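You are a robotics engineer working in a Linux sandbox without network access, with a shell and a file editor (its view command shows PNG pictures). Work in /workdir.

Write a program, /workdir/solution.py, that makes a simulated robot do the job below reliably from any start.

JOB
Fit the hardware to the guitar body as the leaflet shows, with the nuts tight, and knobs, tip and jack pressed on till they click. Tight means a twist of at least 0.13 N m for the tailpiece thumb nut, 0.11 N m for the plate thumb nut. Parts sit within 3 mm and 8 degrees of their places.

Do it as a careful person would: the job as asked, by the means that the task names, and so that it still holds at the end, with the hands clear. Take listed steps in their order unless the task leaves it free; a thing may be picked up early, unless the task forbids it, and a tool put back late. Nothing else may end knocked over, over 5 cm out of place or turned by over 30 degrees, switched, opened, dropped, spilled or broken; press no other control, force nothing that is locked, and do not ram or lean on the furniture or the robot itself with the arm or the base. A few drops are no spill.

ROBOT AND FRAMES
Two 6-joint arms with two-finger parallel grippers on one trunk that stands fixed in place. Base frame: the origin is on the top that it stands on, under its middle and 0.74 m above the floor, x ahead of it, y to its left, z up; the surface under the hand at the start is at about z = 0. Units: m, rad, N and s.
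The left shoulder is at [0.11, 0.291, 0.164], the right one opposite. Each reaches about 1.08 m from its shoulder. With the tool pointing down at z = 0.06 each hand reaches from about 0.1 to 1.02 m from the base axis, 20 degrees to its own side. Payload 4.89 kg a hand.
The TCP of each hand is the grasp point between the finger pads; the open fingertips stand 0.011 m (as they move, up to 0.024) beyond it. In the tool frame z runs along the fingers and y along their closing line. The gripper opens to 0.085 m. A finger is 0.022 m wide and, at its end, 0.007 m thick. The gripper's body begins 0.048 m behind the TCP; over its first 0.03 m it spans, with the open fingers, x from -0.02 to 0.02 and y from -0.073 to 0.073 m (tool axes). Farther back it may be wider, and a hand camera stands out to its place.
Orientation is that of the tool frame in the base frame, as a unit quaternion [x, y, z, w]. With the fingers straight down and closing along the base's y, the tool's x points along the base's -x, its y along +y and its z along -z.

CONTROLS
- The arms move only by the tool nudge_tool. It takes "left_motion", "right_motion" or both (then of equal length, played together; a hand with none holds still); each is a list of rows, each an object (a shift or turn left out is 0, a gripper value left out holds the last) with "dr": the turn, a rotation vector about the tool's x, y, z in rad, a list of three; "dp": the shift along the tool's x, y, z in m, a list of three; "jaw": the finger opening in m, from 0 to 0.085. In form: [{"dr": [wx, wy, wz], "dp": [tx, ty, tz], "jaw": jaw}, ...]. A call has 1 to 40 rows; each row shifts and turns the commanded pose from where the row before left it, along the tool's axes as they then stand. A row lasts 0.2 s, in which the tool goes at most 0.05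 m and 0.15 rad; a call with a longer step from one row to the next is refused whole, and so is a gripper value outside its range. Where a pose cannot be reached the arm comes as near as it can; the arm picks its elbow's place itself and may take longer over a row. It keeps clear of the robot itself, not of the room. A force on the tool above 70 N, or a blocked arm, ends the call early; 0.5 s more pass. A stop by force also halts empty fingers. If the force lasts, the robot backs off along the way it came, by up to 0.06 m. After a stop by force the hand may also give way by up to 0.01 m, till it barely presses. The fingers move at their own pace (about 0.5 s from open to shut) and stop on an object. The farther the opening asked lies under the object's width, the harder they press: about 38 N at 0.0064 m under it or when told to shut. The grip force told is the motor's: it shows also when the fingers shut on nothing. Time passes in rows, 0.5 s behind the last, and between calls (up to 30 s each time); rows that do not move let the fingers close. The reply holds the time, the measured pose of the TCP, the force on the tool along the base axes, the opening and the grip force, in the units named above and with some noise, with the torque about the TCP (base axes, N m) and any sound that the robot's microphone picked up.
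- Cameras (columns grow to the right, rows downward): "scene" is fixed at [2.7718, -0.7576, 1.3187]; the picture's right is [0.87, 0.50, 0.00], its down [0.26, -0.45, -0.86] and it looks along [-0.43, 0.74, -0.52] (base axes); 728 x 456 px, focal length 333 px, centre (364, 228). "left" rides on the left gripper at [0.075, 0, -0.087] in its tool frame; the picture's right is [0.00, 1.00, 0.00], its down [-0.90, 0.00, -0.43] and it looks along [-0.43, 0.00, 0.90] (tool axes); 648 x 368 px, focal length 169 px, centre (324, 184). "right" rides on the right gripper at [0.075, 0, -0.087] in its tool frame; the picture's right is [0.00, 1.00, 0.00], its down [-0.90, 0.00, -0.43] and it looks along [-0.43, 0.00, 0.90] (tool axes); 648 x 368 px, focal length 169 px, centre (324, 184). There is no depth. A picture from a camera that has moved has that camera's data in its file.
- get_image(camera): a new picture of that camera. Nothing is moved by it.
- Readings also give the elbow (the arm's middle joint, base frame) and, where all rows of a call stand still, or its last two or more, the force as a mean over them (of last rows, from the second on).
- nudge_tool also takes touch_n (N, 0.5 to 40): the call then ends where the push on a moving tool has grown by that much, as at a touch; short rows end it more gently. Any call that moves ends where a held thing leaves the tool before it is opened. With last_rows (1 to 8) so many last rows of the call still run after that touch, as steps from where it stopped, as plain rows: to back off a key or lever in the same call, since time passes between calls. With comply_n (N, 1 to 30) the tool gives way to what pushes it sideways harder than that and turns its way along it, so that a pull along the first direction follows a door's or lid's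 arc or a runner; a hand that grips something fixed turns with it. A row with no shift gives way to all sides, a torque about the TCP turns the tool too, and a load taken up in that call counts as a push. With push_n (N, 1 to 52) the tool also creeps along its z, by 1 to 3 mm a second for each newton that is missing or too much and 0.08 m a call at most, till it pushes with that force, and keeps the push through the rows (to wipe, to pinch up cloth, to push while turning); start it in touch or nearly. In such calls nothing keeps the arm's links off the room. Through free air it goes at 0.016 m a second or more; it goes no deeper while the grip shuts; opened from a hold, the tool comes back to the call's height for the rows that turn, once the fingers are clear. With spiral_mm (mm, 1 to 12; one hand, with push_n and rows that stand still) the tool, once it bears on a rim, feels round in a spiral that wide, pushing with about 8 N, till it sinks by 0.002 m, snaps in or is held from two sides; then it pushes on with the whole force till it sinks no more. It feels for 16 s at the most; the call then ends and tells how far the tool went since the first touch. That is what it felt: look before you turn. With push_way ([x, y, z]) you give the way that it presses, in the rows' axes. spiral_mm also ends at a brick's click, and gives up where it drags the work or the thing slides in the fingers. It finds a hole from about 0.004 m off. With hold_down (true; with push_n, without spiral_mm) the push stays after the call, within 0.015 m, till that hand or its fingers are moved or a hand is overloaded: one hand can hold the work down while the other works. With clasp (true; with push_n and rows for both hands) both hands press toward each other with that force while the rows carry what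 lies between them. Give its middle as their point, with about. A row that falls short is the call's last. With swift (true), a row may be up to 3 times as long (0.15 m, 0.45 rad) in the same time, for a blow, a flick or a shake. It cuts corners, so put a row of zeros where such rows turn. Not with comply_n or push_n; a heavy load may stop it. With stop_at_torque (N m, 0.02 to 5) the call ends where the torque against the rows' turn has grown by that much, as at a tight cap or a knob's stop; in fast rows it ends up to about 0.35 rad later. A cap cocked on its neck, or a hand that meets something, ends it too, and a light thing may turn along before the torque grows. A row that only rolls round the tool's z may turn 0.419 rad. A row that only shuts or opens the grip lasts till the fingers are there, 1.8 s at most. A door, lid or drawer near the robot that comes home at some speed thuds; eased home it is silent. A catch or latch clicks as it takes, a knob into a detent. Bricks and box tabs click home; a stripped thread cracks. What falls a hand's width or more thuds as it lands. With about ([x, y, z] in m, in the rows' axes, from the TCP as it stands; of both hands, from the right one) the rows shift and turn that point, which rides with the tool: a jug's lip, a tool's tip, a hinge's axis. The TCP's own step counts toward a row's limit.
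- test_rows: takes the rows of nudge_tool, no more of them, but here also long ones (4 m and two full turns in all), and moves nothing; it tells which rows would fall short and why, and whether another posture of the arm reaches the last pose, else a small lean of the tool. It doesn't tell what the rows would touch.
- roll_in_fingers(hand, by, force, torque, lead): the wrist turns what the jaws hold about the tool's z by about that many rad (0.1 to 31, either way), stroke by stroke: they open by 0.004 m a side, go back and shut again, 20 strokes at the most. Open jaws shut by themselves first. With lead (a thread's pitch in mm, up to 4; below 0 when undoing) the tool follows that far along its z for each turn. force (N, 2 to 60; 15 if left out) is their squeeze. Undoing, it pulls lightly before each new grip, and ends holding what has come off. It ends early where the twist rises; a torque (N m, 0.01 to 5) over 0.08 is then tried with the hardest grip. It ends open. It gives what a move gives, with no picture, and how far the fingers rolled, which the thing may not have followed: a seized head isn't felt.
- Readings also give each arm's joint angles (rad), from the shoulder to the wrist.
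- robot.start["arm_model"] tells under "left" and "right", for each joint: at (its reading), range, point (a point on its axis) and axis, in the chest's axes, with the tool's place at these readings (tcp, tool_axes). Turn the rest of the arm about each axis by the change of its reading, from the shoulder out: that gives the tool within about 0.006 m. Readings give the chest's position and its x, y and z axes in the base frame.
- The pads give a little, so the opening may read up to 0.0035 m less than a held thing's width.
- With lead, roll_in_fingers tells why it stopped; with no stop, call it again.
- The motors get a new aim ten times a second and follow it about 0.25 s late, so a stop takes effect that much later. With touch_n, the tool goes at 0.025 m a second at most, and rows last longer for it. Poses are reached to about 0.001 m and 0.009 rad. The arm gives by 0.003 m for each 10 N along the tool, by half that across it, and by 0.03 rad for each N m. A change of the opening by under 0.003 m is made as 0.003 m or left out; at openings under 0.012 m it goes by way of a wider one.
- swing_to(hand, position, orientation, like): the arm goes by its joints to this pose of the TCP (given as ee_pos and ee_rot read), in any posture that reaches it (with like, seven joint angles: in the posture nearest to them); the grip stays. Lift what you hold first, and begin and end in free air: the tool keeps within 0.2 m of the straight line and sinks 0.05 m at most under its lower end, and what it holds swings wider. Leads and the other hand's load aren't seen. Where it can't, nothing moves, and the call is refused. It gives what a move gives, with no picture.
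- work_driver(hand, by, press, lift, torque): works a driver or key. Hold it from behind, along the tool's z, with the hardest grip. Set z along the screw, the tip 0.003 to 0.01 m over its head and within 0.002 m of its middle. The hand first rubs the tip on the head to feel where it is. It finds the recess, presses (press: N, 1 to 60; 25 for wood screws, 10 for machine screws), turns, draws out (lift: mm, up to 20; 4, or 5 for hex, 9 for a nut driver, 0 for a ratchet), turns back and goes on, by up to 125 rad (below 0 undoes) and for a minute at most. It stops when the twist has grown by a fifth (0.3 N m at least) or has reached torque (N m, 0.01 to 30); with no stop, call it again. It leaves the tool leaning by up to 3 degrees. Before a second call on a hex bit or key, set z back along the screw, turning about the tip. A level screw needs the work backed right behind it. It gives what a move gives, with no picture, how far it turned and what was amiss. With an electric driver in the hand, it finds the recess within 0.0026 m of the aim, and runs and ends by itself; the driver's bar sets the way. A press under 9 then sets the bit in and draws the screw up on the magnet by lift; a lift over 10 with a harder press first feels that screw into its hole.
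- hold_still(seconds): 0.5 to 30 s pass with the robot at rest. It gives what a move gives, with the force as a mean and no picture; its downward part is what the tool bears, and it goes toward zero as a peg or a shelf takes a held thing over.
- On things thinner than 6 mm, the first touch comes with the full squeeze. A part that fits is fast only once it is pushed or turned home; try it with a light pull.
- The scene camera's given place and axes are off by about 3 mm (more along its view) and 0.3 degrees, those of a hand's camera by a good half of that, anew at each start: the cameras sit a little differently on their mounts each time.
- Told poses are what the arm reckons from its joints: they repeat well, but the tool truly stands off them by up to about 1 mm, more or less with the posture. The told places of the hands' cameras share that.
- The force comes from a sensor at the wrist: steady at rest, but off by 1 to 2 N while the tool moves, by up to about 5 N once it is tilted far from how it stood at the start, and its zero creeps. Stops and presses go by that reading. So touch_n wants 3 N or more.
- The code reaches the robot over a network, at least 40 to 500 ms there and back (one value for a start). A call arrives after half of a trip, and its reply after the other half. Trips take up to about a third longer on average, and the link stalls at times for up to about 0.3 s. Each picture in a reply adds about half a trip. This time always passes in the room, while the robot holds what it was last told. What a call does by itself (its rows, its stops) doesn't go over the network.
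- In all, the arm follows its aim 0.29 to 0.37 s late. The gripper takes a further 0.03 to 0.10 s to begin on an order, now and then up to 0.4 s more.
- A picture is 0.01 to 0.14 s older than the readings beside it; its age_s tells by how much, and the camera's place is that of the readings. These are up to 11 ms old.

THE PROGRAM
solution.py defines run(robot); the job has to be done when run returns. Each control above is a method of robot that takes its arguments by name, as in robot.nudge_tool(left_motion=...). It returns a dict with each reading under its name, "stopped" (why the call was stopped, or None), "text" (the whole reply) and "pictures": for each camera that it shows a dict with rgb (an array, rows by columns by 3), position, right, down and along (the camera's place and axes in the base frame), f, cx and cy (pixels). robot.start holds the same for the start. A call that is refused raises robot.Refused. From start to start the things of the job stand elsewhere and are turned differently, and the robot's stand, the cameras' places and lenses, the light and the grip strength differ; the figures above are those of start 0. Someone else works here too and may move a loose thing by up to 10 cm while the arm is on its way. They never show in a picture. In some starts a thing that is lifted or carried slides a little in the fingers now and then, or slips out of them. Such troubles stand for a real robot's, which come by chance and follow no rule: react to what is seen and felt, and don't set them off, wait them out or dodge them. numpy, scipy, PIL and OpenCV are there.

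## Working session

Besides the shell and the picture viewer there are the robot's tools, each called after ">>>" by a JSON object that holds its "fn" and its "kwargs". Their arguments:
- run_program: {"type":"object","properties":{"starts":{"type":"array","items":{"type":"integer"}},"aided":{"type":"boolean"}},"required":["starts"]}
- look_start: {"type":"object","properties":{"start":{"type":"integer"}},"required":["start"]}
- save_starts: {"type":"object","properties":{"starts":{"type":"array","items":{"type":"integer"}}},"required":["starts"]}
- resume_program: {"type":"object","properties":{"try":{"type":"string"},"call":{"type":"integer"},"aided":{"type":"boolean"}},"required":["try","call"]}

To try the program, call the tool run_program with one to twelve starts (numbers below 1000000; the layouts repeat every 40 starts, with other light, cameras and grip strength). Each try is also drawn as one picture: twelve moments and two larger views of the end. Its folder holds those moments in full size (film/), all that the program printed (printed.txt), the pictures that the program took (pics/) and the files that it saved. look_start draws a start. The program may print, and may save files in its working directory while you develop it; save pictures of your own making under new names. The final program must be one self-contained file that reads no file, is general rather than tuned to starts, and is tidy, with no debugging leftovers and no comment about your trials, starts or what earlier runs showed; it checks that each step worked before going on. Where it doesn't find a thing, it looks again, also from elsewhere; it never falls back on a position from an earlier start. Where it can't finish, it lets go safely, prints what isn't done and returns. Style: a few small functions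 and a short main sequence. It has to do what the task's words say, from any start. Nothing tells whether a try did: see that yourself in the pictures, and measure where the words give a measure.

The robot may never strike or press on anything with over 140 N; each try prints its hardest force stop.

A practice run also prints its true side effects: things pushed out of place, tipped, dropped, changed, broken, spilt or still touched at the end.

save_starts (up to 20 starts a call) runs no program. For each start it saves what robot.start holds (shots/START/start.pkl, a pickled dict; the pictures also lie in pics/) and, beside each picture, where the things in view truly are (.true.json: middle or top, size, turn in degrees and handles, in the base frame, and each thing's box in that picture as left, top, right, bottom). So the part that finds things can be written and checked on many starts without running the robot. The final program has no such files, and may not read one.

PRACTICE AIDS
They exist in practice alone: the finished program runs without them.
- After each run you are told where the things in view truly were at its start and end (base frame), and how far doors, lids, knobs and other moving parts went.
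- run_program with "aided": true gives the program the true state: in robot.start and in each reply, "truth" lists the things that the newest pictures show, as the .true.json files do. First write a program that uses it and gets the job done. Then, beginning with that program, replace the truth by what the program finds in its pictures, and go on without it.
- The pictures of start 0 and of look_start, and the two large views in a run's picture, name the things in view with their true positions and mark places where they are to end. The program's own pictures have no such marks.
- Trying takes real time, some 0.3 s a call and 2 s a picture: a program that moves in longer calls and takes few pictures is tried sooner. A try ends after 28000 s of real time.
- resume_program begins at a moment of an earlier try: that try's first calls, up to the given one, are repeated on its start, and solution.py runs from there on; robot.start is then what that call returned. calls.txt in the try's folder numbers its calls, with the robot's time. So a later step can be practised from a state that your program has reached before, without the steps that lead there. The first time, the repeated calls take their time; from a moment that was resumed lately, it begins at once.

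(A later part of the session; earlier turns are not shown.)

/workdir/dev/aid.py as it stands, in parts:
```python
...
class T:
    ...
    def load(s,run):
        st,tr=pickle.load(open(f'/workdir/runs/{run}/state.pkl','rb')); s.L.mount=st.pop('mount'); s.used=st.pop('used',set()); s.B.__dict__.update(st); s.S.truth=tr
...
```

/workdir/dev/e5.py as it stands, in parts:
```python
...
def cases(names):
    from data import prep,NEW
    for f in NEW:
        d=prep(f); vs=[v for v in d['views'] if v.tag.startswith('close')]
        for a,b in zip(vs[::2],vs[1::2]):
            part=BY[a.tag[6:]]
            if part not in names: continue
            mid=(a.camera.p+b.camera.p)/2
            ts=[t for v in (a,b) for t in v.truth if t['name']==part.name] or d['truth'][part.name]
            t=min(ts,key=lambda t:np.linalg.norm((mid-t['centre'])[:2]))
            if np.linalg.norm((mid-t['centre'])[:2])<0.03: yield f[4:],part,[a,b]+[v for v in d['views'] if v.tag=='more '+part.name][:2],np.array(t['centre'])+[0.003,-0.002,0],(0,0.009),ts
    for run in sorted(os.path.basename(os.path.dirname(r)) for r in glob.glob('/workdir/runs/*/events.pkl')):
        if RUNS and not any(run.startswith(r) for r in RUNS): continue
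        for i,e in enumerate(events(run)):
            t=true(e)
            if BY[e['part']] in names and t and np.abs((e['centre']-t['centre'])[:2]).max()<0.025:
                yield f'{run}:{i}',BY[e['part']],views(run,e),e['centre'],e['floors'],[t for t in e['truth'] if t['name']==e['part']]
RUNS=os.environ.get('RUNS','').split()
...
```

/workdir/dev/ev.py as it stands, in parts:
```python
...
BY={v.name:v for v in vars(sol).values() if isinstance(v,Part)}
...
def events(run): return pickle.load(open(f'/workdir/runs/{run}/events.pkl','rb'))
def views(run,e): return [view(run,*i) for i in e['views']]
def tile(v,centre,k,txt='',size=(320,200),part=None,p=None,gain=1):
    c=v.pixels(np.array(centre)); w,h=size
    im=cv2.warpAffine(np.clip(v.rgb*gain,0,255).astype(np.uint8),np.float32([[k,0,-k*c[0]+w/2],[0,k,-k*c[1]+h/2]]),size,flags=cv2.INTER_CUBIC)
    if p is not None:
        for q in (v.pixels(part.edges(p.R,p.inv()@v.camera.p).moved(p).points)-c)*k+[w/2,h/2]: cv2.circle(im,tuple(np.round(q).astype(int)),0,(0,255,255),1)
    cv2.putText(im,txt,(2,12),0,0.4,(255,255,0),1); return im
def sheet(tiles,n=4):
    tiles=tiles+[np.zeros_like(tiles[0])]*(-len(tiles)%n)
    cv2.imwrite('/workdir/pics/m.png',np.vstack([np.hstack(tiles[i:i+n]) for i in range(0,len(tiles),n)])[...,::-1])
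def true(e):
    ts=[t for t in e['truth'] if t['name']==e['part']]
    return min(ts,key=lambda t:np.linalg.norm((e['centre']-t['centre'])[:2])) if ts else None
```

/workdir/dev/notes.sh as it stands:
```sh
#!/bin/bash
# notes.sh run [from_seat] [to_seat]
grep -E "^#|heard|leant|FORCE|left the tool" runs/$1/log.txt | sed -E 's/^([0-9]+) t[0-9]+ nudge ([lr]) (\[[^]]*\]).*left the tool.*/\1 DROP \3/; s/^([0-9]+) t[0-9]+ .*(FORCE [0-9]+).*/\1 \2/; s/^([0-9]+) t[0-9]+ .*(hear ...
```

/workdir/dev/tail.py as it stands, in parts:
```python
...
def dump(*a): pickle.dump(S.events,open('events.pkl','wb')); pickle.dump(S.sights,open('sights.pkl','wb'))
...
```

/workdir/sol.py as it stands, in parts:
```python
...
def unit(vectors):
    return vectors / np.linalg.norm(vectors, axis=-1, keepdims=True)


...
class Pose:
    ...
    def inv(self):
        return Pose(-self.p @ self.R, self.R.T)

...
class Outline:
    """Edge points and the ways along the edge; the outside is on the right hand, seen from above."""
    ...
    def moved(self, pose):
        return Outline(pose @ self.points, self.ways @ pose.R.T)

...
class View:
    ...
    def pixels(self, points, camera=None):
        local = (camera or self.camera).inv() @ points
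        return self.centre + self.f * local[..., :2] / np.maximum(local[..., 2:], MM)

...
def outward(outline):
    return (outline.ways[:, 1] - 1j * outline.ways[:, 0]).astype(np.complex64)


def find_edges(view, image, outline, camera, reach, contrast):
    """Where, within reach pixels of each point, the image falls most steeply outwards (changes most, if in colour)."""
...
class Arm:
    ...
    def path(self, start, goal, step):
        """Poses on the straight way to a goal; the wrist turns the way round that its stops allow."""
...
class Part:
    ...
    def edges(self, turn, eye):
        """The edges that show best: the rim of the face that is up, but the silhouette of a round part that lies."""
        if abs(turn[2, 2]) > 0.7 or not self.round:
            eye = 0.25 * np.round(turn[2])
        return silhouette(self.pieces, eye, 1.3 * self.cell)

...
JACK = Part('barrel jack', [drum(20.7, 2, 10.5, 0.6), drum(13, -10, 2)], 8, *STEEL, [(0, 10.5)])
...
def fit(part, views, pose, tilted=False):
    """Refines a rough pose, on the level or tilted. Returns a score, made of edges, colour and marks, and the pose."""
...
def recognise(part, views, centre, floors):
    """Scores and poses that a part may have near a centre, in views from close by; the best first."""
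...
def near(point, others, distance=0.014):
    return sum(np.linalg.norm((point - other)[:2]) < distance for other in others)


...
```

```bash
cd /workdir; for s in 0 10 14 19 38; do echo "#### $s"; bash dev/notes.sh 029_start$s | sed -E 's/[0-9]+ (touch -?[0-9.]+|sight [0-9]+ |check)/\1/g; s/\|[0-9]+ /|/g; s/ e\[[^]]*\]//g; s/\|landed//; s/\|touch -?[01]\.[0-9]//g; s/ at \[[^]]*\]//g; s/\|check [0-9.]+ \[[^]]*\]//g; s/\|measure [0-9.]+//g; s/\|pick [lr] [0-9.]+//g; s/ \[-?[0-9]+ -?[0-9]+ -?[0-9]+\] tilt 0//g; s/ tt0//g' | cut -c1-700; done
```

```text
#### 0
16 leaflet [184 194] -> [182 27]|prepared [0.5606 0.2936 0.0435] zero 0.3 mount [0.6 0.4 -3.8]
===== 0 cream pickup t78|sight 0 +----|see 0 0.81 /0.55|relaid|see 1 0.92 /0.67|HOME
===== 1 black pickup t171|sight 1 +----|see 2 0.86 /0.54|relaid|see 3 0.88 /0.55|HOME
===== 2 pickup ring t255|sight 2 ++-++|see 4 1.23 /0.11|relaid|see 5 1.15 /0.11|HOME
===== 3 pickup ring t348|sight 3 +-++-|see 6 1.21 /0.16|relaid|see 7 1.09 /0.06|DROP [560.3 207.3 86.7]|TROUBLE a part slipped from the fingers [560 207 86]|HOME
===== 4 bridge collar t438|sight 4 ++---|see 8 0.92 /0.51|HOME
===== 5 bridge collar t505|sight 5 +---|see 9 0.79 /0.41|HOME
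===== 6 tailpiece t556|sight 6 +----|see 10 1.19 /0.43|DROP [515.1 -45.4 120.4]|TROUBLE a part slipped from the fingers [515 -45 120]|see 11 0.00|sight 7 +----|see 12 1.22 /0.39|relaid|see 13 1.05 /0.25|HOME
===== 7 guitar bridge t697|sight 8 +----|see 14 0.91 /0.46|relaid|see 15 0.92 /0.35|touch 5.7|HOME
===== 8 tailpiece thumb nut t784|sight 9 ++---|see 16 1.29 /0.41|touch 5.4|HOME
===== 9 tailpiece thumb nut t1004|sight 10 +----|see 17 0.97 /0.37|touch 5.4|HOME
===== 10 barrel jack t1224|sight 11 +---------|see 18 0.88 /0.40|touch 3.5|touch 6.1|touch 6.1|push 15 [0.1 0 -1.5] |heard: snap'|push 25 [0 0.1 -4.9] |HOME
===== 11 control plate t1297|sight 12 +----|see 19 1.21 /0.70|touch 9.5|HOME
===== 12 plate thumb nut t1358|sight 13 ++---|see 20 0.85 /0.38|touch 2.3|spiral 10 [0 0.2 -2.9] found|touch 4.6|HOME
===== 13 plate thumb nut t1596|sight 14 +----|see 21 0.82 /0.37|touch 2.4|spiral 10 [-0.2 -0.9 -2.8] found|touch 4.7|HOME
===== 14 switch tip t1828|sight 15 -|see 22 0.74 /0.34|touch 6.9|touch 6.8|push 15 [0.8 0.2 -2.3] |push 25 [0.1 0.1 -1.5] |heard: snap'|push 35 [-0.1 -0.2 -4.2] |HOME
===== 15 guitar knob t1909|sight 16 ++---|see 23 0.73 /0.32|heard: snap'|push 15 [0 0.1 -1.2] |HOME
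===== 16 guitar knob t1987|sight 17 +---|see 24 0.71 /0.30|push 15 [0.1 0 -0.4] |heard: snap'|push 25 [0.2 0.1 -1.2] |HOME
===== 17 guitar knob t2064|sight 18 ---|see 25 0.75 /0.34|push 15 [0.4 0 -0.4] |heard: snap'|push 25 [-0.5 -0.2 -0.7] |HOME|HOME|HOME|HOME|HOME|HOME|leaflet [182 27] -> [176 192]|
#### 10
16 leaflet [230 236] -> [182 23]|prepared [0.6263 0.2507 0.0435] zero -0.4 mount [0.6 0.4 0.7]
===== 0 cream pickup t75|sight 0 +----|see 0 0.77 /0.57 [-470 190 -22] tilt 26 tt26|relaid|see 1 0.73 /0.50|HOME
===== 1 black pickup t171|sight 1 +----|see 2 1.14 /0.75|touch 4.4|relaid|see 3 0.63 /0.39|HOME
===== 2 pickup ring t257|sight 2 ++-++|see 4 0.76 /0.17|relaid|see 5 1.00 /0.09|HOME
===== 3 pickup ring t348|sight 3 +-++-|see 6 0.76 /0.20|TROUBLE the fingers did not close on a part |see 7 0.72 /0.18|touch 3.6|relaid|see 8 0.81 /0.05|HOME
===== 4 bridge collar t466|sight 4 ++---|see 9 0.69 /0.38|touch 14.1|HOME
===== 5 bridge collar t530|sight 5 +---|see 10 0.88 /0.42|HOME
===== 6 tailpiece t580|sight 6 +----|see 11 1.11 /0.19|relaid|see 12 0.81 /0.27|HOME
===== 7 guitar bridge t662|sight 7 +----|see 13 1.02 /0.72|relaid|see 14 0.66 /0.22|HOME
===== 8 tailpiece thumb nut t742|sight 8 ++---|see 15 1.27 /0.38|touch 5.6|HOME
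===== 9 tailpiece thumb nut t961|sight 9 +----|see 16 1.16 /0.39|touch 5.4|HOME
===== 10 barrel jack t1178|sight 10 -----+----|see 17 0.19 /0.13 [0.4 0.4 1.2] |see 18 0.23 /0.13 [261 -77 -24] tilt 180 [0.3 0.9 0.5] |see 19 0.20 /0.18 [252 78 -24] tilt 180 [0.3 0.9 0.5] tt75|see 20 0.18 /0.15 [250 -2 -25] tilt 75 [0.2 0.9 0.7] tt75|see 21 0.17 /0.16 [0.4 0.4 1] |see 22 0.80 /0.35 [428 59 -34] tilt 75 tt75|see 23 0.69 /0.32 [428 60 -34] tilt 75 tt75|relaid|see 24 1.26 /0.27|touch 4.6|touch 4.8|touch 4.9|heard: snap'|push 15 [0.1 0 -5.2] |HOME
===== 11 control plate t1306|sight 11 +----|see 25 0.85 /0.40|touch 3.9|touch 3.9|HOME
===== 12 plate thumb nut t1363|sight 12 ++---|see 26 0.87 /0.36|touch 4.6|HOME
===== 13 plate thumb nut t1588|sight 13 +----|see 27 0.82 /0.31|touch 2.9|spiral 10 [-0.7 -0.4 -3.2] found|touch 4.5|HOME
===== 14 switch tip t1817|sight 14 -|see 28 0.55 /0.54 [354 76 -27] tilt 90 [0.9 0.8 0.5] |see 29 0.60 /0.54 [355 78 -29] tilt 90 tt90|touch 2.4|relaid|see 30 0.79 /0.38 |touch 5.5|touch 5.2|push 15 [0.4 0.3 -1.6] |heard: snap'|push 25 [0.1 -0.2 -4.2] |HOME
===== 15 guitar knob t1926|sight 15 ++---|see 31 0.64 /0.27|push 15 [0.5 -0.1 -0.4] |heard: snap'|push 25 [0.2 0.1 -0.9] |HOME
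===== 16 guitar knob t2001|sight 16 +---|see 32 0.67 /0.31|push 15 [-0.1 0 -0.4] |heard: snap'|push 25 [0.1 0.1 -1.2] |HOME
===== 17 guitar knob t2084|sight 17 ---|see 33 0.66 /0.27|push 15 [0.3 -0.1 -0.4] |heard: snap'|push 25 [0.3 0.3 -1.3] |HOME|HOME|HOME|HOME|HOME|HOME|leaflet [182 23] -> [220 232]|
#### 14
18 leaflet [230 280] -> [180 20]|prepared [0.6092 0.2922 0.0435] zero 0.0 mount [1.7 -0.5 -2.2]
===== 0 cream pickup t91|sight 0 +----|see 0 0.75 /0.51|relaid|see 1 0.85 /0.61|touch 12.8|HOME
===== 1 black pickup t202|sight 1 +----|see 2 0.74 /0.48 [-340 -60 -23] tilt 3|relaid|see 3 0.75 /0.48|HOME
===== 2 pickup ring t292|sight 2 ++---|see 4 1.21 /0.06|relaid|see 5 1.12 /0.10|HOME
===== 3 pickup ring t388|sight 3 +----|see 6 1.19 /0.14|TROUBLE the fingers did not close on a part |see 7 0.00|sight 4 ++---|see 8 1.16 /0.10|relaid|see 9 1.05 /0.07|HOME
===== 4 bridge collar t549|sight 5 ++|see 10 0.94 /0.44|HOME
===== 5 bridge collar t622|sight 6 +|see 11 0.97 /0.45|HOME
===== 6 tailpiece t678|sight 7 +----|see 12 1.16 /0.23|relaid|see 13 0.96 /0.20|HOME
===== 7 guitar bridge t766|sight 8 +----|see 14 1.09 /0.57|relaid|see 15 0.63 /0.28|touch 11.1|HOME
===== 8 tailpiece thumb nut t856|sight 9 ++---|see 16 1.27 /0.41|touch 5.3|HOME
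===== 9 tailpiece thumb nut t1080|sight 10 +----|see 17 1.25 /0.38|touch 5.4|HOME
===== 10 barrel jack t1308|sight 11 +------+--|see 18 1.17 /0.35|touch 5.3|touch 4.7|heard: snap'|push 15 [0.1 0.2 -5.2] |HOME
===== 11 control plate t1376|sight 12 +----|see 19 1.19 /0.62|touch 3.1|touch 3.1|HOME
===== 12 plate thumb nut t1436|sight 13 ++---|see 20 0.88 /0.38|touch 3.8|spiral 10 [-0.1 1 -4.6] found|touch 4.4|HOME
===== 13 plate thumb nut t1686|sight 14 +----|see 21 0.91 /0.40|touch 4.4|HOME
===== 14 switch tip t1922|sight 15 -|see 22 0.74 /0.37|touch 4.7|spiral 10 [-0.1 2.8 -6] found|touch 4.7|touch 4.8|push 15 [0.7 0 -0.6] |heard: snap'|push 25 [-0.3 0 -5.1] |HOME
===== 15 guitar knob t2008|sight 16 +++--|see 23 0.70 /0.31|touch 11.1|spiral 10 [0.5 2.5 -11.2] found|push 15 [0.1 -0.1 -0.4] |heard: snap'|push 25 [0.4 0 -1.1] |HOME
===== 16 guitar knob t2096|sight 17 ++--|see 24 0.63 /0.37|touch 10.9|spiral 10 [0.1 1.6 -10.6] found|push 15 [0.2 0.2 -0.3] |heard: snap'|push 25 [-0.2 0.1 -1.1] |HOME
===== 17 guitar knob t2190|sight 18 +--|see 25 0.68 /0.34|touch 11.0|spiral 10 [0.2 1.3 -10.8] found|push 15 [0 0.1 -0.3] |heard: snap'|push 25 [-0.1 0 -1] |HOME|HOME|HOME|HOME|HOME|HOME|leaflet [180 20] -> [224 278]|
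#### 19
16 leaflet [234 264] -> [178 14]|prepared [0.6236 0.2425 0.0435] zero 0.0 mount [0.4 -1.3 -0.3]
===== 0 cream pickup t77|sight 0 +----|see 0 0.90 /0.60|relaid|see 1 0.81 /0.55|touch 14.7|spiral 10 [-2.1 0.7 -15.1] found|HOME
===== 1 black pickup t170|sight 1 +----|see 2 0.86 /0.57|relaid|see 3 0.66 /0.43|touch 12.8|HOME
===== 2 pickup ring t254|sight 2 ++---|see 4 1.20 /0.16|relaid|see 5 1.11 /0.08|touch 12.1|spiral 10 [-0.8 0.7 -13.2] found|HOME
===== 3 pickup ring t351|sight 3 +----|see 6 1.17 /0.16|relaid|see 7 1.14 /0.06|touch 12.1|spiral 10 [0.4 0.3 -6.6] found|HOME
===== 4 bridge collar t444|sight 4 ++---|see 8 0.93 /0.37|touch 16.9|HOME
===== 5 bridge collar t506|sight 5 +----|see 9 1.01 /0.53|DROP [588.7 293.1 120.1]|TROUBLE a part slipped from the fingers [589 293 120]|touch -4.3|touch -5.0|not home|see 10 0.00|sight 6 ++|see 11 1.04 /0.25|HOME
===== 6 tailpiece t598|sight 7 +----|see 12 1.23 /0.36|relaid|see 13 1.06 /0.21|touch 20.7|touch 20.5|TROUBLE the tailpiece did not go onto its seat |touch -18.3|let go|see 14 1.04 /0.27|HOME
===== 7 guitar bridge t722|sight 8 +----|see 15 0.88 /0.51|relaid|see 16 0.87 /0.34|touch 13.0|spiral 10 [-0.1 0.2 -11.2] found|HOME
===== 8 tailpiece thumb nut t805|sight 9 ++---|see 17 1.17 /0.31|touch 2.2|spiral 10 [-1.8 -0.3 -2.8] found|touch 5.3|HOME
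===== 9 tailpiece thumb nut t1031|sight 10 +----|see 18 1.23 /0.37|touch 5.3|HOME
===== 10 barrel jack t1251|sight 11 +---+-----|see 19 0.63 /0.34 [395 187 -34] tilt 75 tt75|see 20 0.63 /0.28 [395 188 -34] tilt 75 tt75|relaid|see 21 1.28 /0.33|touch 5.8|touch 5.4|push 15 [-0.1 -0.1 -3.1] |heard: snap'|push 25 [0.2 0 -2.7] |HOME
===== 11 control plate t1364|sight 12 +--+-|see 22 1.16 /0.47|touch 3.1|touch 3.0|HOME
===== 12 plate thumb nut t1432|sight 13 ++---|see 23 0.86 /0.35|touch 3.8|spiral 10 [-0.7 2.2 -4.3] found|touch 4.5|HOME
===== 13 plate thumb nut t1669|sight 14 +----|see 24 0.83 /0.35|touch 4.5|HOME
===== 14 switch tip t1897|sight 15 +|see 25 0.68 /0.60 [292 24 -29] tilt 90 |see 26 0.97 /0.83 [292 24 -29] tilt 90 |relaid|see 27 0.80 /0.36 |touch 4.5|spiral 10 [-0.5 2.8 -6.2] found|touch 5.5|touch 5.3|push 15 [0.4 0.2 -0.9] |push 25 [0 -0.2 -1] |heard: snap'|push 35 [0 0.1 -4.5] |HOME
===== 15 guitar knob t2014|sight 16 +-+--|see 28 0.73 /0.26|touch 10.6|heard: snap'|spiral 10 [-0.9 2 -12.7] found|HOME
===== 16 guitar knob t2071|sight 17 -+--|see 29 0.73 /0.30|DROP [538.2 526.4 119.7]|TROUBLE a part slipped from the fingers [538 526 120]|see 30 0.00|sight 18 +-|see 31 0.74 /0.28|touch 10.7|spiral 10 [-0.1 1.1 -10.8] found|push 15 [0.2 0 -0.5] |heard: snap'|push 25 [-0.2 0.1 -0.8] |HOME
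===== 17 guitar knob t2183|sight 19 --|see 32 0.14 /0.08 [362 267 -25] tilt 89 [0.4 0.4 1.1]|see 33 0.14 /0.11 [366 228 -22] tilt 83 [0.5 0.4 0.5]|sight 20 ---|see 34 0.68 /0.29|touch -3.6|push 15 [0.1 -0.1 -0.4] |heard: snap'|push 25 [-0.1 -0.1 -1.3] |HOME|HOME|HOME|HOME|HOME|HOME|leaflet [178 14] -> [231 268]|
#### 38
18 leaflet [226 350] -> [182 6]|prepared [0.6165 0.353 0.0435] zero -0.1 mount [0.2 -0.3 2.3]
===== 0 cream pickup t88|sight 0 +----|see 0 0.78 /0.58|leaflet [182 6] -> [186 124]|relaid|leaflet [186 124] -> [182 6]|see 1 0.65 /0.47|touch 13.1|HOME
===== 1 black pickup t250|sight 1 +----|see 2 0.87 /0.55 [-343 -46 -23] tilt 1|touch 9.6|TROUBLE the fingers did not close on a part |see 3 0.58 /0.32 [-376 -15 -21] tilt 12 [0.7 0.8 3.6]|touch 5.7|relaid|see 4 1.04 /0.66|touch 13.2|HOME
===== 2 pickup ring t372|sight 2 ++---|see 5 0.99 /0.18|relaid|see 6 1.10 /0.08|HOME
===== 3 pickup ring t472|sight 3 +----|see 7 0.60 /0.17|leaflet [182 6] -> [183 132]|DROP [453.4 121.7 119.6]|TROUBLE a part slipped from the fingers [453 122 120]|leaflet [183 132] -> [178 17]|see 8 0.00|sight 4 +--+-|see 9 0.70 /0.11 [-287 194 -35] tilt 11 tt12|relaid|see 10 1.08 /0.08|HOME
===== 4 bridge collar t692|sight 5 ++-+-|see 11 0.98 /0.47|touch 18.8|HOME
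===== 5 bridge collar t765|sight 6 +-+--|see 12 1.03 /0.46|touch 20.8|spiral 10 [-2.2 -1.6 -21.1] found|HOME
===== 6 tailpiece t821|sight 7 +----|see 13 1.04 /0.39|relaid|see 14 0.98 /0.23|touch 20.1|HOME
===== 7 guitar bridge t907|sight 8 +----|see 15 0.76 /0.43|relaid|see 16 0.78 /0.28|touch 12.5|spiral 10 [0.9 -0.8 -13.5] found|HOME
===== 8 tailpiece thumb nut t1003|sight 9 ++---|see 17 1.16 /0.33|DROP [570.4 706.1 119.5]|TROUBLE a part slipped from the fingers [570 706 120]|see 18 0.17 /0.16 [0.4 0.3 2.8]|sight 10 +----|see 19 1.18 /0.32|touch 2.8|spiral 10 [2.3 -0.7 -4.2] found|touch 5.4|HOME
===== 9 tailpiece thumb nut t1296|sight 11 +----|see 20 1.10 /0.35|touch 5.5|HOME
===== 10 barrel jack t1521|sight 12 +---------|see 21 0.94 /0.38 [437 -62 -34] tilt 75 tt75|see 22 0.84 /0.30 [437 -62 -34] tilt 75 tt75|touch 2.7|relaid|see 23 1.21 /0.33|touch 6.1|spiral 10 [-2.1 -1.7 -6.6] found|touch 5.2|touch 5.1|push 15 [0 0.2 -0.9] |heard: snap'|push 25 [-0.4 -0.2 -4.7] |HOME
===== 11 control plate t1637|sight 13 +----|see 24 1.19 /0.64|touch 9.5|spiral 10 [2.2 -2.8 -6.2] |TROUBLE the control plate did not go onto its seat |body moved [0.9 -3.9] -1.04|touch -13.8|let go|see 25 1.21 /0.62|touch 9.9|spiral 10 [-0.2 -0.1 -7.6] found|HOME
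===== 12 plate thumb nut t1782|sight 14 ++---|see 26 0.88 /0.34|touch 4.5|HOME
===== 13 plate thumb nut t2016|sight 15 +----|see 27 0.84 /0.34|touch 4.7|HOME
===== 14 switch tip t2252|sight 16 +|see 28 0.93 /0.63 [276 -119 -29] tilt 90 tt90|see 29 0.86 /0.74 [276 -119 -29] tilt 90 tt90|relaid|see 30 0.82 /0.33 |touch 6.6|touch 6.4|push 15 [0.9 0.1 -2.6] |heard: snap'|push 25 [0 0.1 -4.6] |HOME
===== 15 guitar knob t2374|sight 17 +++--|see 31 0.74 /0.32|push 15 [0.3 -0.2 -0.2] |push 25 [0.1 0 -0.3] |heard: snap'|push 35 [-0.4 -0.1 -0.8] |HOME
===== 16 guitar knob t2460|sight 18 ++--|see 32 0.74 /0.27|push 15 [0.2 0 -0.3] |push 25 [0.4 0 -0.5] |heard: snap'|push 35 [-0.5 0 -0.8] |HOME
===== 17 guitar knob t2546|sight 19 +--|see 33 0.74 /0.28|heard: snap'|push 15 [0.2 -0.1 -1] |HOME|HOME|HOME|HOME|HOME|HOME|leaflet [178 17] -> [220 348]|
```

```bash
cd /workdir/dev; cat > t12.py <<'E'
from ev import *
T=[]
for run,i in (('029_start1',26),('029_start1',29),('029_start10',22),('029_start38',21)):
    e=events(run)[i]; V=views(run,e); t=true(e)
    sc,p=max([r for r in recognise(JACK,V,e['centre'],e['floors']) if abs(r[1].R[2,2])<0.5],key=lambda r:r[0])
    if t['tilt']==90:
        ax=unit(p.R[:,2]*[1,1,0]); R=np.column_stack([-Z,np.cross(ax,-Z),ax]); 
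        for tilted in (0,1):
            sc,p=fit(JACK,V,Pose(t['centre'],R),tilted); print(sc,np.round(p.why,2),(p.p-t['centre'])*1e3,p.R[:,2])
    T+=[tile(v,t['centre'],7,f'{sc:.2f}',(320,260),part=JACK,p=p) for v in V[:2]]
sheet(T)
E
OMP_NUM_THREADS=1 python3 t12.py
```

```text
0.21756228097159447 [0.54 0.49 0.5 ] [1.3086 0.6849 0.    ] [-0.1914 -0.9815  0.    ]
0.19033963196417258 [0.6  0.49 0.17] [ 1.3584  0.3904 -0.0985] [-0.1747 -0.9808  0.0867]
0.19966041808252905 [0.51 0.47 0.5 ] [1.0556 0.5355 0.    ] [-0.1798 -0.9837  0.    ]
0.1965700331027374 [0.5  0.47 0.54] [1.0456 0.4841 0.3301] [-0.173  -0.9839  0.0441]
```

View /workdir/pics/m.png

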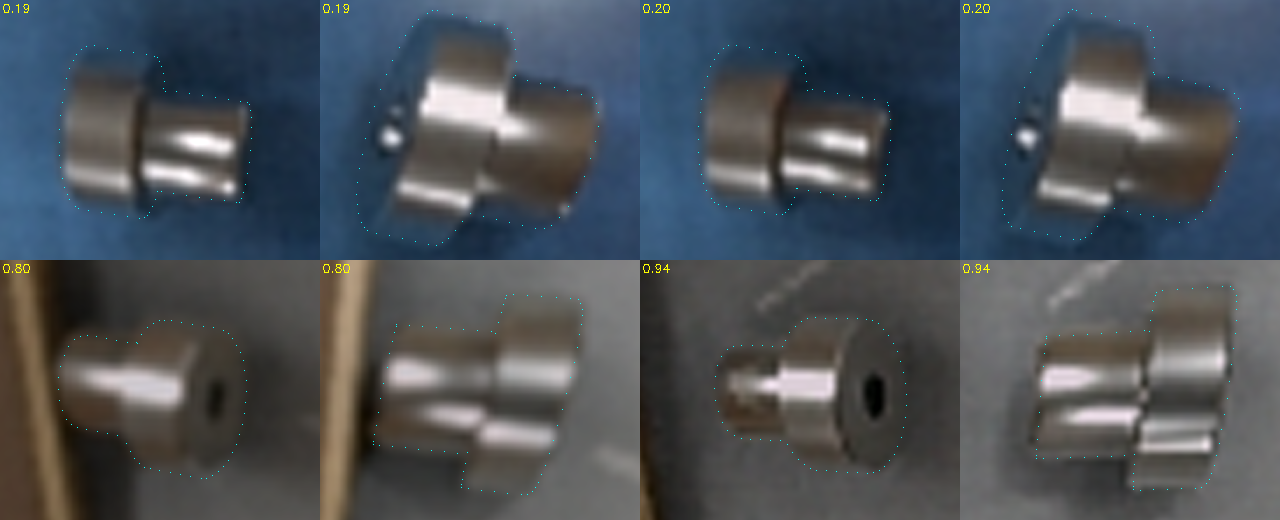

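```bash
cd /workdir; grep -n -B4 -A3 "control plate did not" runs/029_start38/log.txt | cut -c1-420; grep -h spiral_mm runs/029_start*/log.txt | sed -E 's/.*spiral_mm.: 3\}//; s/[0-9]+(\.[0-9]+)?/N/g' | sort | uniq -c; bash dev/notes.sh 029_start1 10 11 | tr '|' '\n' | grep -vE " see | sight | touch " | tr '\n' '|' | cut -c1-3000
```

```text
823-616 t1684 nudge l [516.2 426.6  72.8] -88.4 f [-0.5 -1.6 -1.2] w34.1 g26 {'touch_n': 5} TOUCH r8 
824-# 616 touch 9.5
825-617 t1702 nudge l [518.4 423.8  66.6] -90.3 f [-6.  -2.6  6.8] w34.1 g33 {'push_n': 10, 'spiral_mm': 3}  ['the left tool went since the first touch: [0.0022, -0.0028, 0.0]']
826-# 617 spiral 10 [ 2.2 -2.8 -6.2] 
827:# 617 TROUBLE the control plate did not go onto its seat 
828-618 t1703 nudge l [518.5 423.7 103.8] -90.8 f [-0.3 -0.3 -0.7] w34.1 g33   
829-619 t1706 nudge l [669.7 394.6 134.4] 1.4 f [-0.4 -1.  -1. ] w34.1 g32   
830-620 picture left
      1   ['the left tool went since the first touch: [N, -N, N]']
      7  stopped in row N (left hand): it sank and bears again, or is held from two sides; the commanded pose is now the measured one ['the left tool went since the first touch: [-N, -N, -N]']
      1  stopped in row N (left hand): it sank and bears again, or is held from two sides; the commanded pose is now the measured one ['the left tool went since the first touch: [-N, -N, N]']
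      1  stopped in row N (left hand): it sank and bears again, or is held from two sides; the commanded pose is now the measured one ['the left tool went since the first touch: [-N, N, -N]', 'heard: snap']
     14  stopped in row N (left hand): it sank and bears again, or is held from two sides; the commanded pose is now the measured one ['the left tool went since the first touch: [-N, N, -N]']
      6  stopped in row N (left hand): it sank and bears again, or is held from two sides; the commanded pose is now the measured one ['the left tool went since the first touch: [N, -N, -N]']
      4  stopped in row N (left hand): it sank and bears again, or is held from two sides; the commanded pose is now the measured one ['the left tool went since the first touch: [N, N, -N]']
===== 10 barrel jack t1167|487 pick l 20.7 at [-2 0 7]|491 relaid|864 TROUBLE the fingers did not close on a part |1109 leaflet [178 18] -> [176 264]|1125 leaflet [176 264] -> [178 14]|1261 leaflet [178 14] -> [180 264]|1266 TROUBLE the fingers did not close on a part |1277 leaflet [180 264] -> [186 30]|1311 leaflet [186 30] -> [183 264]|1363 leaflet [183 264] -> [180 17]|1529 TROUBLE a place is out of reach of the right arm |1563 leaflet [180 17] -> [184 264]|1591 leaflet [184 264] -> [186 32]|1901 leaflet [186 32] -> [186 121]|1906 TROUBLE the fingers did not close on a part |1917 leaflet [186 121] -> [180 17]|1947 leaflet [180 17] -> [185 262]|1996 TROUBLE the fingers did not close on a part |2007 leaflet [185 262] -> [180 14]|2037 leaflet [180 14] -> [176 264]|2089 leaflet [176 264] -> [180 17]|2245 leaflet [180 17] -> [186 262]|2261 leaflet [186 262] -> [181 14]|2415 leaflet [181 14] -> [188 126]|2420 TROUBLE the fingers did not close on a part |2431 leaflet [188 126] -> [180 14]|2461 leaflet [180 14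] -> [186 258]|2513 leaflet [186 258] -> [186 20]|2813 leaflet [186 20] -> [186 124]|2818 TROUBLE the fingers did not close on a part |2829 leaflet [186 124] -> [186 23]|2863 leaflet [186 23] -> [186 262]|2916 leaflet [186 262] -> [184 20]|3234 leaflet [184 20] -> [185 258]|3239 TROUBLE the fingers did not close on a part |3250 leaflet [185 258] -> [186 32]|3280 leaflet [186 32] -> [186 268]|3316 leaflet [186 268] -> [186 30]|3618 TROUBLE the fingers did not close on a part |3653 leaflet [186 30] -> [186 268]|3705 leaflet [186 268] -> [184 20]|3889 leaflet [184 20] -> [187 272]|3905 leaflet [187 272] -> [180 17]|3909 TROUBLE a place is out of reach of the right arm |3939 leaflet [180 17] -> [184 274]|3960 TROUBLE a place is out of reach of the right arm |3973 leaflet [184 274] -> [180 14]|3985 leaflet [180 14] -> [185 268]|4005 leaflet [185 268] -> [187 30]|4035 leaflet [187 30] -> [183 264]|4047 t6866 nudge r [371.6 106.6 130.7] -0.1 f [-3.2 0.9 2] w85.1 g1 ['the left upper arm leant on something, up to 6 N']|4067 TROUBLE the leaflet was not found |4077 TROUBLE the leaflet was not found |4087 TROUBLE the leaflet was not found |4097 TROUBLE the leaflet was not found |4107 TROUBLE the leaflet was not found |4138 TROUBLE the leaflet was not found |4148 TROUBLE the leaflet was not found |4188 TROUBLE the leaflet was not found |4198 TROUBLE the leaflet was not found |4208 TROUBLE the leaflet was not found |4227 TROUBLE the leaflet was not found |4253 TROUBLE the leaflet was not found |4270 TROUBLE the leaflet was not found |4289 TROUBLE the leaflet was not found |4299 TROUBLE the leaflet was not found |4344 TROUBLE the leaflet was not found |4361 TROUBLE the leaflet was not found |4371 TROUBLE the leaflet was not found |4396 TROUBLE the leaflet was not found |4415 TROUBLE the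 leaflet was not found |4425 TROUBLE the leaflet was not found |4453 TROUBLE the leaflet was not found |4472 TROUBLE the leaflet was not found |4491 TROUBLE the leaflet was not f
```

View /workdir/runs/029_start38/film.png

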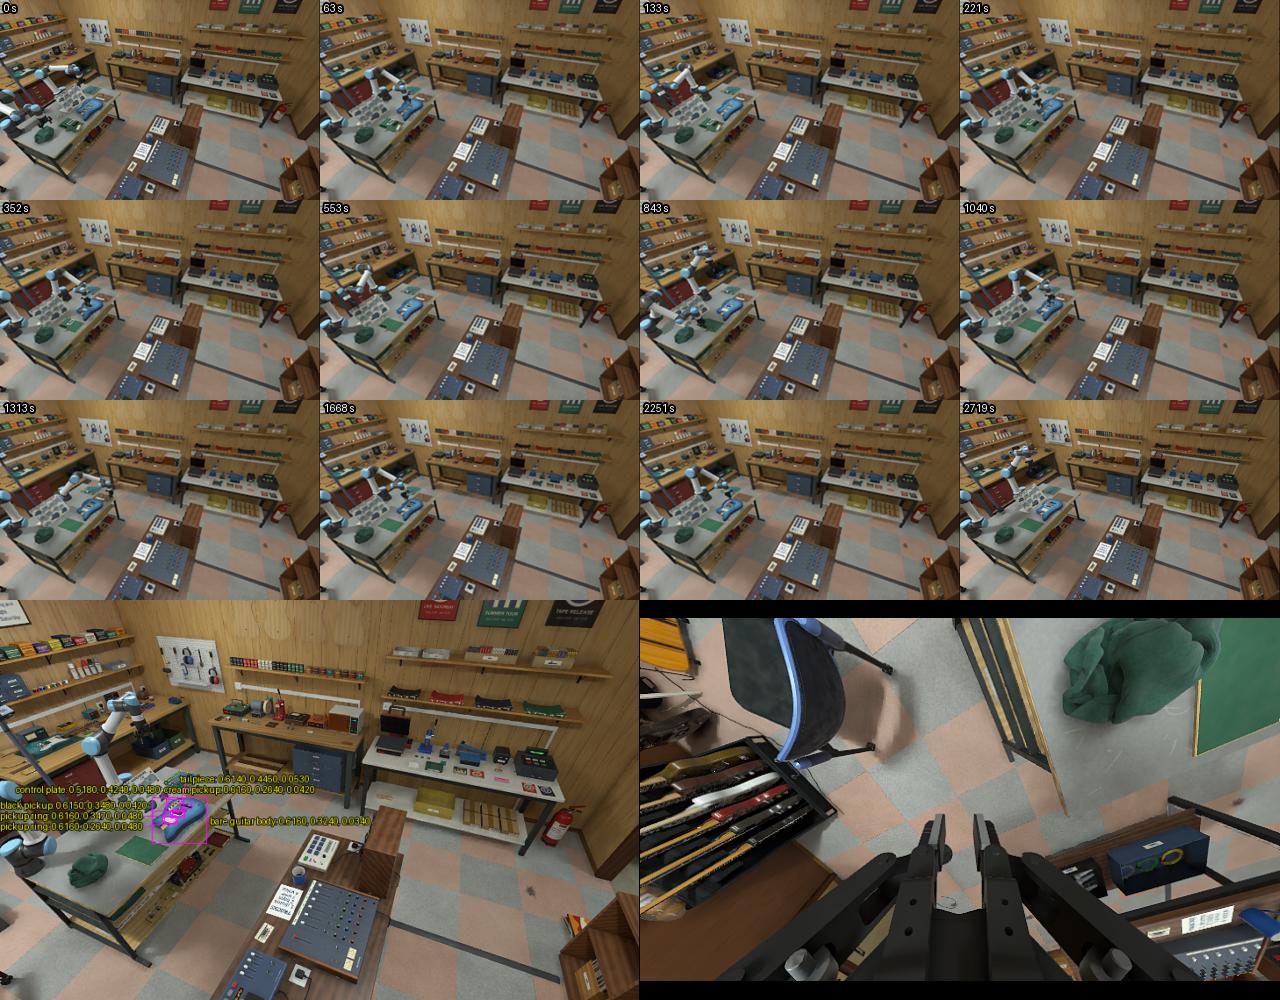

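```bash
cd /workdir/dev; cat > t13.py <<'E'
from ev import *
import random
random.seed(0)
rows=[]
for run in sorted(os.path.basename(os.path.dirname(r)) for r in glob.glob('/workdir/runs/029*/events.pkl')):
    E=events(run)
    for i,e in enumerate(E):
        if not e['pose']: continue
        t=true(e); part=BY[e['part']]; p=Pose(*e['pose'])
        d=np.linalg.norm(p.p-t['centre']) if t else 1
        tl=np.degrees(np.arccos(np.clip(p.R[2,2],-1,1)))
        good=d<0.005 and (abs(tl-t['tilt'])<20 or part.reversible)
        if not good and (d<0.025 or e['score']<0.27): continue
        if not good and e['score']<0.33 and random.random()>0.3: continue
        V=views(run,e); hit=np.zeros(4); tot=np.zeros(4); con=[[] for _ in range(4)]
        ax=p.R[:,2] if part.round else p.R[:,0]; yaw=np.arctan2(ax[1],ax[0])
        for v in V:
            o=part.edges(p.R,p.inv()@v.camera.p).moved(p); im=cv2.GaussianBlur(v.colours*part.gains,(0,0),0.6)
            side=(np.round((np.angle(outward(o))-yaw)/(np.pi/2))%4).astype(int)
            for s in range(4):
                oo=Outline(o.points[side==s],o.ways[side==s])
                if not len(oo.points): continue
                n,pts,pix,way=find_edges(v,im,oo,v.camera,1.5,6)
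                tot[s]+=n; hit[s]+=(abs(((v.pixels(pts)-pix)*way).sum(1))<0.9).sum() if len(pts) else 0
        rows.append((part.name,good,e['score'],hit/np.maximum(tot,1),f'{run}:{i}',round(tl)))
pickle.dump(rows,open('rows.pkl','wb'))
for name in sorted({r[0] for r in rows}):
    print(name)
    for good in (True,False):
        R=[r for r in rows if r[0]==name and r[1]==good]
        if not R: continue
        sc=np.array([r[2] for r in R]); S=np.array([r[3] for r in R]); g=np.prod(np.maximum(S,0.05),1)**0.25/np.maximum(S.mean(1),0.05)
        q=[0,5,50] if good else [50,95,100]
        print('  ',good,len(R),'score',np.percentile(sc,q).round(2),'minside',np.percentile(S.min(1),q).round(2),'ends',np.percentile(S[:,[0,2]].mean(1),q).round(2),'long',np.percentile(S[:,[1,3]].mean(1),q).round(2))
E
time OMP_NUM_THREADS=1 python3 t13.py
```

```text
barrel jack
   True 27 score [0.23 0.23 0.63] minside [0.35 0.36 0.6 ] ends [0.56 0.56 0.72] long [0.42 0.44 0.69]
   False 52 score [0.35 0.44 0.51] minside [0.36 0.48 0.5 ] ends [0.53 0.64 0.7 ] long [0.5  0.6  0.75]
black pickup
   True 16 score [0.58 0.62 0.87] minside [0.36 0.37 0.48] ends [0.54 0.54 0.67] long [0.61 0.64 0.88]
bridge collar
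   True 17 score [0.69 0.77 0.94] minside [0.5  0.5  0.58] ends [0.62 0.69 0.79] long [0.58 0.58 0.71]
control plate
   True 8 score [0.85 0.85 1.18] minside [0.52 0.52 0.99] ends [1. 1. 1.] long [0.6 0.6 1. ]
cream pickup
   True 16 score [0.63 0.65 0.8 ] minside [0.42 0.45 0.56] ends [0.5  0.52 0.79] long [0.74 0.74 0.77]
guitar bridge
   True 130 score [0.37 0.47 0.54] minside [0.36 0.43 0.59] ends [0.57 0.61 0.75] long [0.51 0.63 0.7 ]
   False 47 score [0.36 0.46 0.5 ] minside [0.12 0.38 0.6 ] ends [0.44 0.57 0.72] long [0.61 0.69 0.73]
guitar knob
   True 19 score [0.63 0.64 0.71] minside [0.73 0.77 0.91] ends [0.86 0.88 0.95] long [0.91 0.97 1.  ]
   False 3 score [0.69 0.73 0.73] minside [0.81 0.94 0.95] ends [0.98 0.98 0.98] long [0.97 1.   1.  ]
pickup ring
   True 39 score [0.6  0.72 1.05] minside [0.46 0.5  0.8 ] ends [0.63 0.68 0.98] long [0.48 0.57 0.92]
plate thumb nut
   True 14 score [0.72 0.79 0.85] minside [0.44 0.44 0.64] ends [0.67 0.7  0.8 ] long [0.68 0.68 0.79]
switch tip
   True 5 score [0.6  0.63 0.74] minside [0.77 0.8  0.9 ] ends [0.85 0.87 0.96] long [0.8  0.83 0.95]
   False 10 score [0.79 0.94 0.97] minside [0.98 1.   1.  ] ends [1. 1. 1.] long [1. 1. 1.]
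tailpiece
   True 18 score [0.81 0.82 1.11] minside [0.5  0.5  0.94] ends [0.7  0.74 1.  ] long [0.78 0.85 0.98]
tailpiece thumb nut
   True 17 score [0.97 1.08 1.25] minside [0.5  0.72 0.95] ends [0.68 0.85 0.98] long [0.93 0.93 1.  ]
real	0m13.051s
user	0m10.160s
sys	0m0.563s
```

```bash
cd /workdir/dev; cat > t14.py <<'E'
from ev import *
rows=pickle.load(open('rows.pkl','rb')); T=[]
for name,k in (('barrel jack',4),('guitar bridge',1.5)):
    seen=[]
    for r in sorted([r for r in rows if r[0]==name and not r[1]],key=lambda r:-r[2]):
        run,i=r[4].split(':'); e=events(run)[int(i)]; p=Pose(*e['pose'])
        if near(p.p,seen,0.02): continue
        seen.append(p.p)
        if len(seen)>9: break
        V=views(run,e); T+=[tile(v,p.p,k,f'{r[4][9:]} {r[2]:.2f} t{r[5]} {r[3].round(1)}' if not j else '',(213,140),BY[name],p if j else None) for j,v in enumerate(V[:2])]
sheet(T,6)
E
OMP_NUM_THREADS=1 python3 t14.py
```

```text
(no output)
```

View /workdir/pics/m.png

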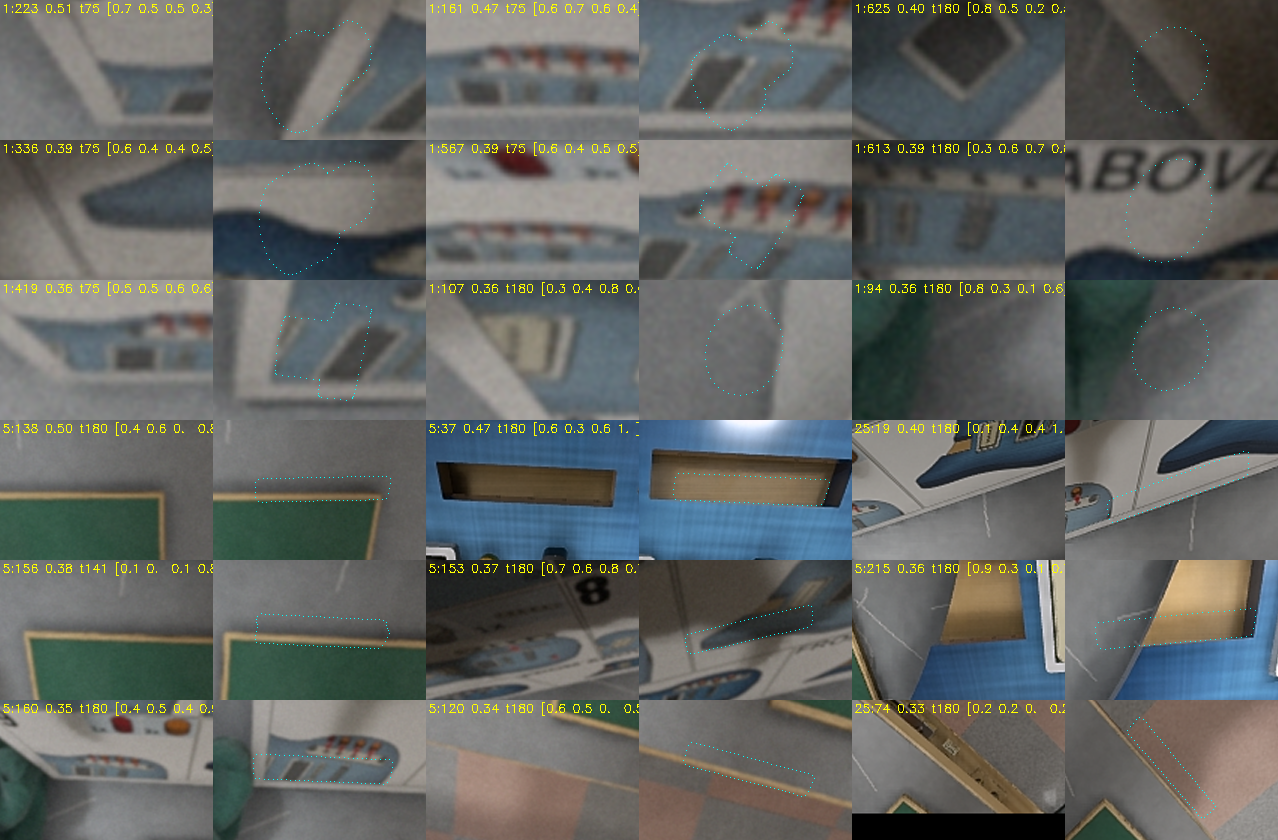

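```bash
cd /workdir; grep -m1 -B5 -A14 "did not close" runs/029_start10/log.txt | cut -c1-220; echo; grep -m1 -B4 -A1 "did not close" runs/029_start38/log.txt | cut -c1-220; echo;  grep -B3 -A3 "FORCE" runs/029_start25/log.txt | cut -c1-200; for s in 25 5 1; do bash dev/notes.sh 029_start$s | grep -v -E "^===== (7 guitar bridge|1[0-7] .*t[0-9]{5})" | grep -E "TROUBLE|not home" | grep -v "10 barrel" | sed -E 's/[0-9]+ (touch -?[0-9.]+|sight [0-9]+ |check)/\1/g; s/\|[0-9]+ /|/g; s/\|landed//; s/\|touch -?[01]\.[0-9]//g; s/\|check [0-9.]+ \[[^]]*\]//g; s/\|measure [0-9.]+//g; s/ tt0//g' | cut -c1-900 | head -5; done
```

```text
174 t365 nudge r [495.8 -90.1  61.3] 89.8 f [ 0.8 -0.3 -0.1] w63.9 g0   
175 t369 nudge r [496.  -90.3  35. ] 89.8 f [ 0.5 -0.6  0.4] w63.9 g0 {'touch_n': 5}  
# 175 touch 0.8
176 t370 nudge r [496.8 -89.9  39.5] 89.8 f [ 0.3 -1.   9.8] w41.2 g2   
177 t371 nudge r [496.3 -90.2  75.1] 89.8 f [ 0.2 -0.5 -0.4] w40.9 g0   
# 177 TROUBLE the fingers did not close on a part 
178 t375 nudge r [ 450.  -699.1  401.5] -28.5 f [ 0.4 -0.1 -0.4] w40.9 g0   
179 t379 nudge l [678.6 294.8 130.8] 1.0 f [ 0.4 -0.3  0. ] w85.3 g0   
180 picture left
181 t383 nudge l [469.  440.1 619.7] 0.1 f [0.1 0.3 0.2] w85.3 g0   
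182 t387 nudge r [535.1 -40.3 127.3] 0.0 f [ 0.3 -0.7  0.3] w85.3 g0   
183 picture right
184 t389 nudge r [ 586.5 -139.1  130.2] 0.0 f [-0.1 -0.4 -0.2] w85.3 g0   
185 picture right
# 185 see 7 0.72 /0.18 [-338.  137.  -27.] tilt 0  e[-2. -0.  3.] tt0
186 t395 nudge r [ 494.2 -124.2   63.4] 90.0 f [ 0.6 -0.3  0.1] w64.5 g0   
187 t399 nudge r [ 494.9 -124.    34.5] 89.9 f [ 0.3 -0.3  0.1] w64.5 g0 {'touch_n': 5}  
# 187 touch -0.4
188 t401 nudge r [ 494.9 -124.    34.6] 89.9 f [ 0.2 -0.5  0.5] w49.9 g37   
189 t403 nudge r [ 494.6 -124.    50.9] 89.9 f [ 0.6 -0.3 -0.5] w49.9 g37 {'touch_n': 12}  

114 t268 nudge r [672.7  11.3  75.8] 90.3 [0.1 1.5] f [-0.2 -0.2  0.4] w49.1 g0   
115 t272 nudge r [672.5  11.2  57.1] 90.3 [0.1 1.5] f [-0.5  0.3  1.6] w49.1 g0 {'touch_n': 5} TOUCH r16 
# 115 touch 9.6
116 t273 nudge r [671.8  11.7  97.5] 90.3 [0.2 1.4] f [0.2 0.3 0.1] w49.1 g0   
# 116 TROUBLE the fingers did not close on a part 
117 t278 nudge r [ 451.2 -700.   401.9] -28.7 f [ 0.  -0.5  0.2] w49.1 g0   

219 t504 nudge r [376.7  -7.3  59.4] 68.5 f [-0.5 -0.1 -0.3] w64.1 g0   
220 t508 nudge r [376.6  -7.3  30.5] 68.4 f [ 0.  -0.3 -0.7] w64.1 g0 {'touch_n': 5}  
# 220 touch -1.0
221 t510 nudge r [376.8  -7.8  31.4] 68.5 f [ 0.1 -0.5  0.9] w40.9 g0  FORCE 70 r1 
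222 t511 nudge r [376.4  -8.   71.1] 68.5 f [ 0.2  0.3 -0.9] w40.9 g0   
# 222 TROUBLE the fingers did not close on a part 
223 t515 nudge r [ 451.4 -700.7  399.3] -28.5 f [-0.8 -0.8 -0.5] w40.3 g0   
===== 3 pickup ring t420|sight 3 +-++-|see 6 0.80 /0.11 [-358 192 -30] tilt 0 e[-1 0 3] tt9|TROUBLE the fingers did not close on a part |see 7 0.83 /0.11 [-356 198 -30] tilt 0 e[-1 0 3] tt8|TROUBLE the fingers did not close on a part |see 8 0.82 /0.16 [-353 203 -30] tilt 0 e[-1 0 4] tt8|FORCE 70|TROUBLE the fingers did not close on a part |see 9 0.74 /0.13 [-349 210 -30] tilt 0 e[-1 1 4] tt7|TROUBLE the fingers did not close on a part |see 10 0.82 /0.11 [-342 218 -39] tilt 0 e[-0 -0 -0]|pick r 6.4 at [0 -22 -3]|relaid|see 11 0.97 /0.10 [-77 87 4] tilt 0 e[0 -1 -1]|pick l 50.1 at [0 0 -2]|HOME
===== 17 guitar knob t2992|sight 21 +--|see 70 0.73 /0.38 [321 -111 -26] tilt 0 e[1 -1 -0]|pick l 19.3 at [0 0 -3]|touch 6.1|heard: snap'|push 15 [-0.2 0 -1.4] |HOME|HOME|HOME|HOME|HOME|touch -3.2|not home
===== 17 guitar knob t3195|sight 31 +--|see 115 0.64 /0.33 [402 -114 -26] tilt 0 e[0 -1 -0]|pick l 19.6 at [0 0 -3]|push 15 [0.1 0.3 -0.2] |push 25 [0.1 0.1 -0.3] |heard: snap'|push 35 [-0.2 -0.2 -1.2] |HOME|HOME|HOME|HOME|HOME|touch -4.6|not home
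===== 11 control plate t7899|sight 66 |TROUBLE the leaflet was not found |TROUBLE the leaflet was not found |TROUBLE the leaflet was not found |TROUBLE the leaflet was not found |TROUBLE the leaflet was not found |TROUBLE the leaflet was not found |sight 67 |TROUBLE the leaflet was not found |TROUBLE the leaflet was not found |TROUBLE the leaflet could not be slid |TROUBLE the leaflet was not found |TROUBLE the leaflet was not found |TROUBLE the leaflet was not found |TROUBLE the leaflet was not found |TROUBLE the leaflet was not found |TROUBLE the leaflet was not found |TROUBLE the leaflet was not found |TROUBLE the leaflet was not found |TROUBLE the leaflet was not found |TROUBLE the leaflet was not found |TROUBLE the leaflet was not found |TROUBLE the leaflet was not found |TROUBLE the leaflet was not found |TROUBLE the leaflet was not found |TROUBLE the leaflet was not found |TROUBLE
===== 12 plate thumb nut t9234|sight 68 |TROUBLE the leaflet was not found |TROUBLE the leaflet was not found |TROUBLE the leaflet was not found |TROUBLE the leaflet was not found |TROUBLE the leaflet was not found |TROUBLE the leaflet was not found |sight 69 |TROUBLE the leaflet was not found |TROUBLE the leaflet was not found |TROUBLE the leaflet was not found |TROUBLE the leaflet was not found |TROUBLE the leaflet was not found |TROUBLE the leaflet was not found |TROUBLE the leaflet was not found |TROUBLE the leaflet was not found |TROUBLE the leaflet was not found |TROUBLE the leaflet was not found |TROUBLE the leaflet was not found |TROUBLE the leaflet was not found |TROUBLE the leaflet was not found |TROUBLE the leaflet was not found |TROUBLE the leaflet was not found |TROUBLE the leaflet was not found |TROUBLE the leaflet was not found |TROUBLE the leaflet was not found |TROUBLE t
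```

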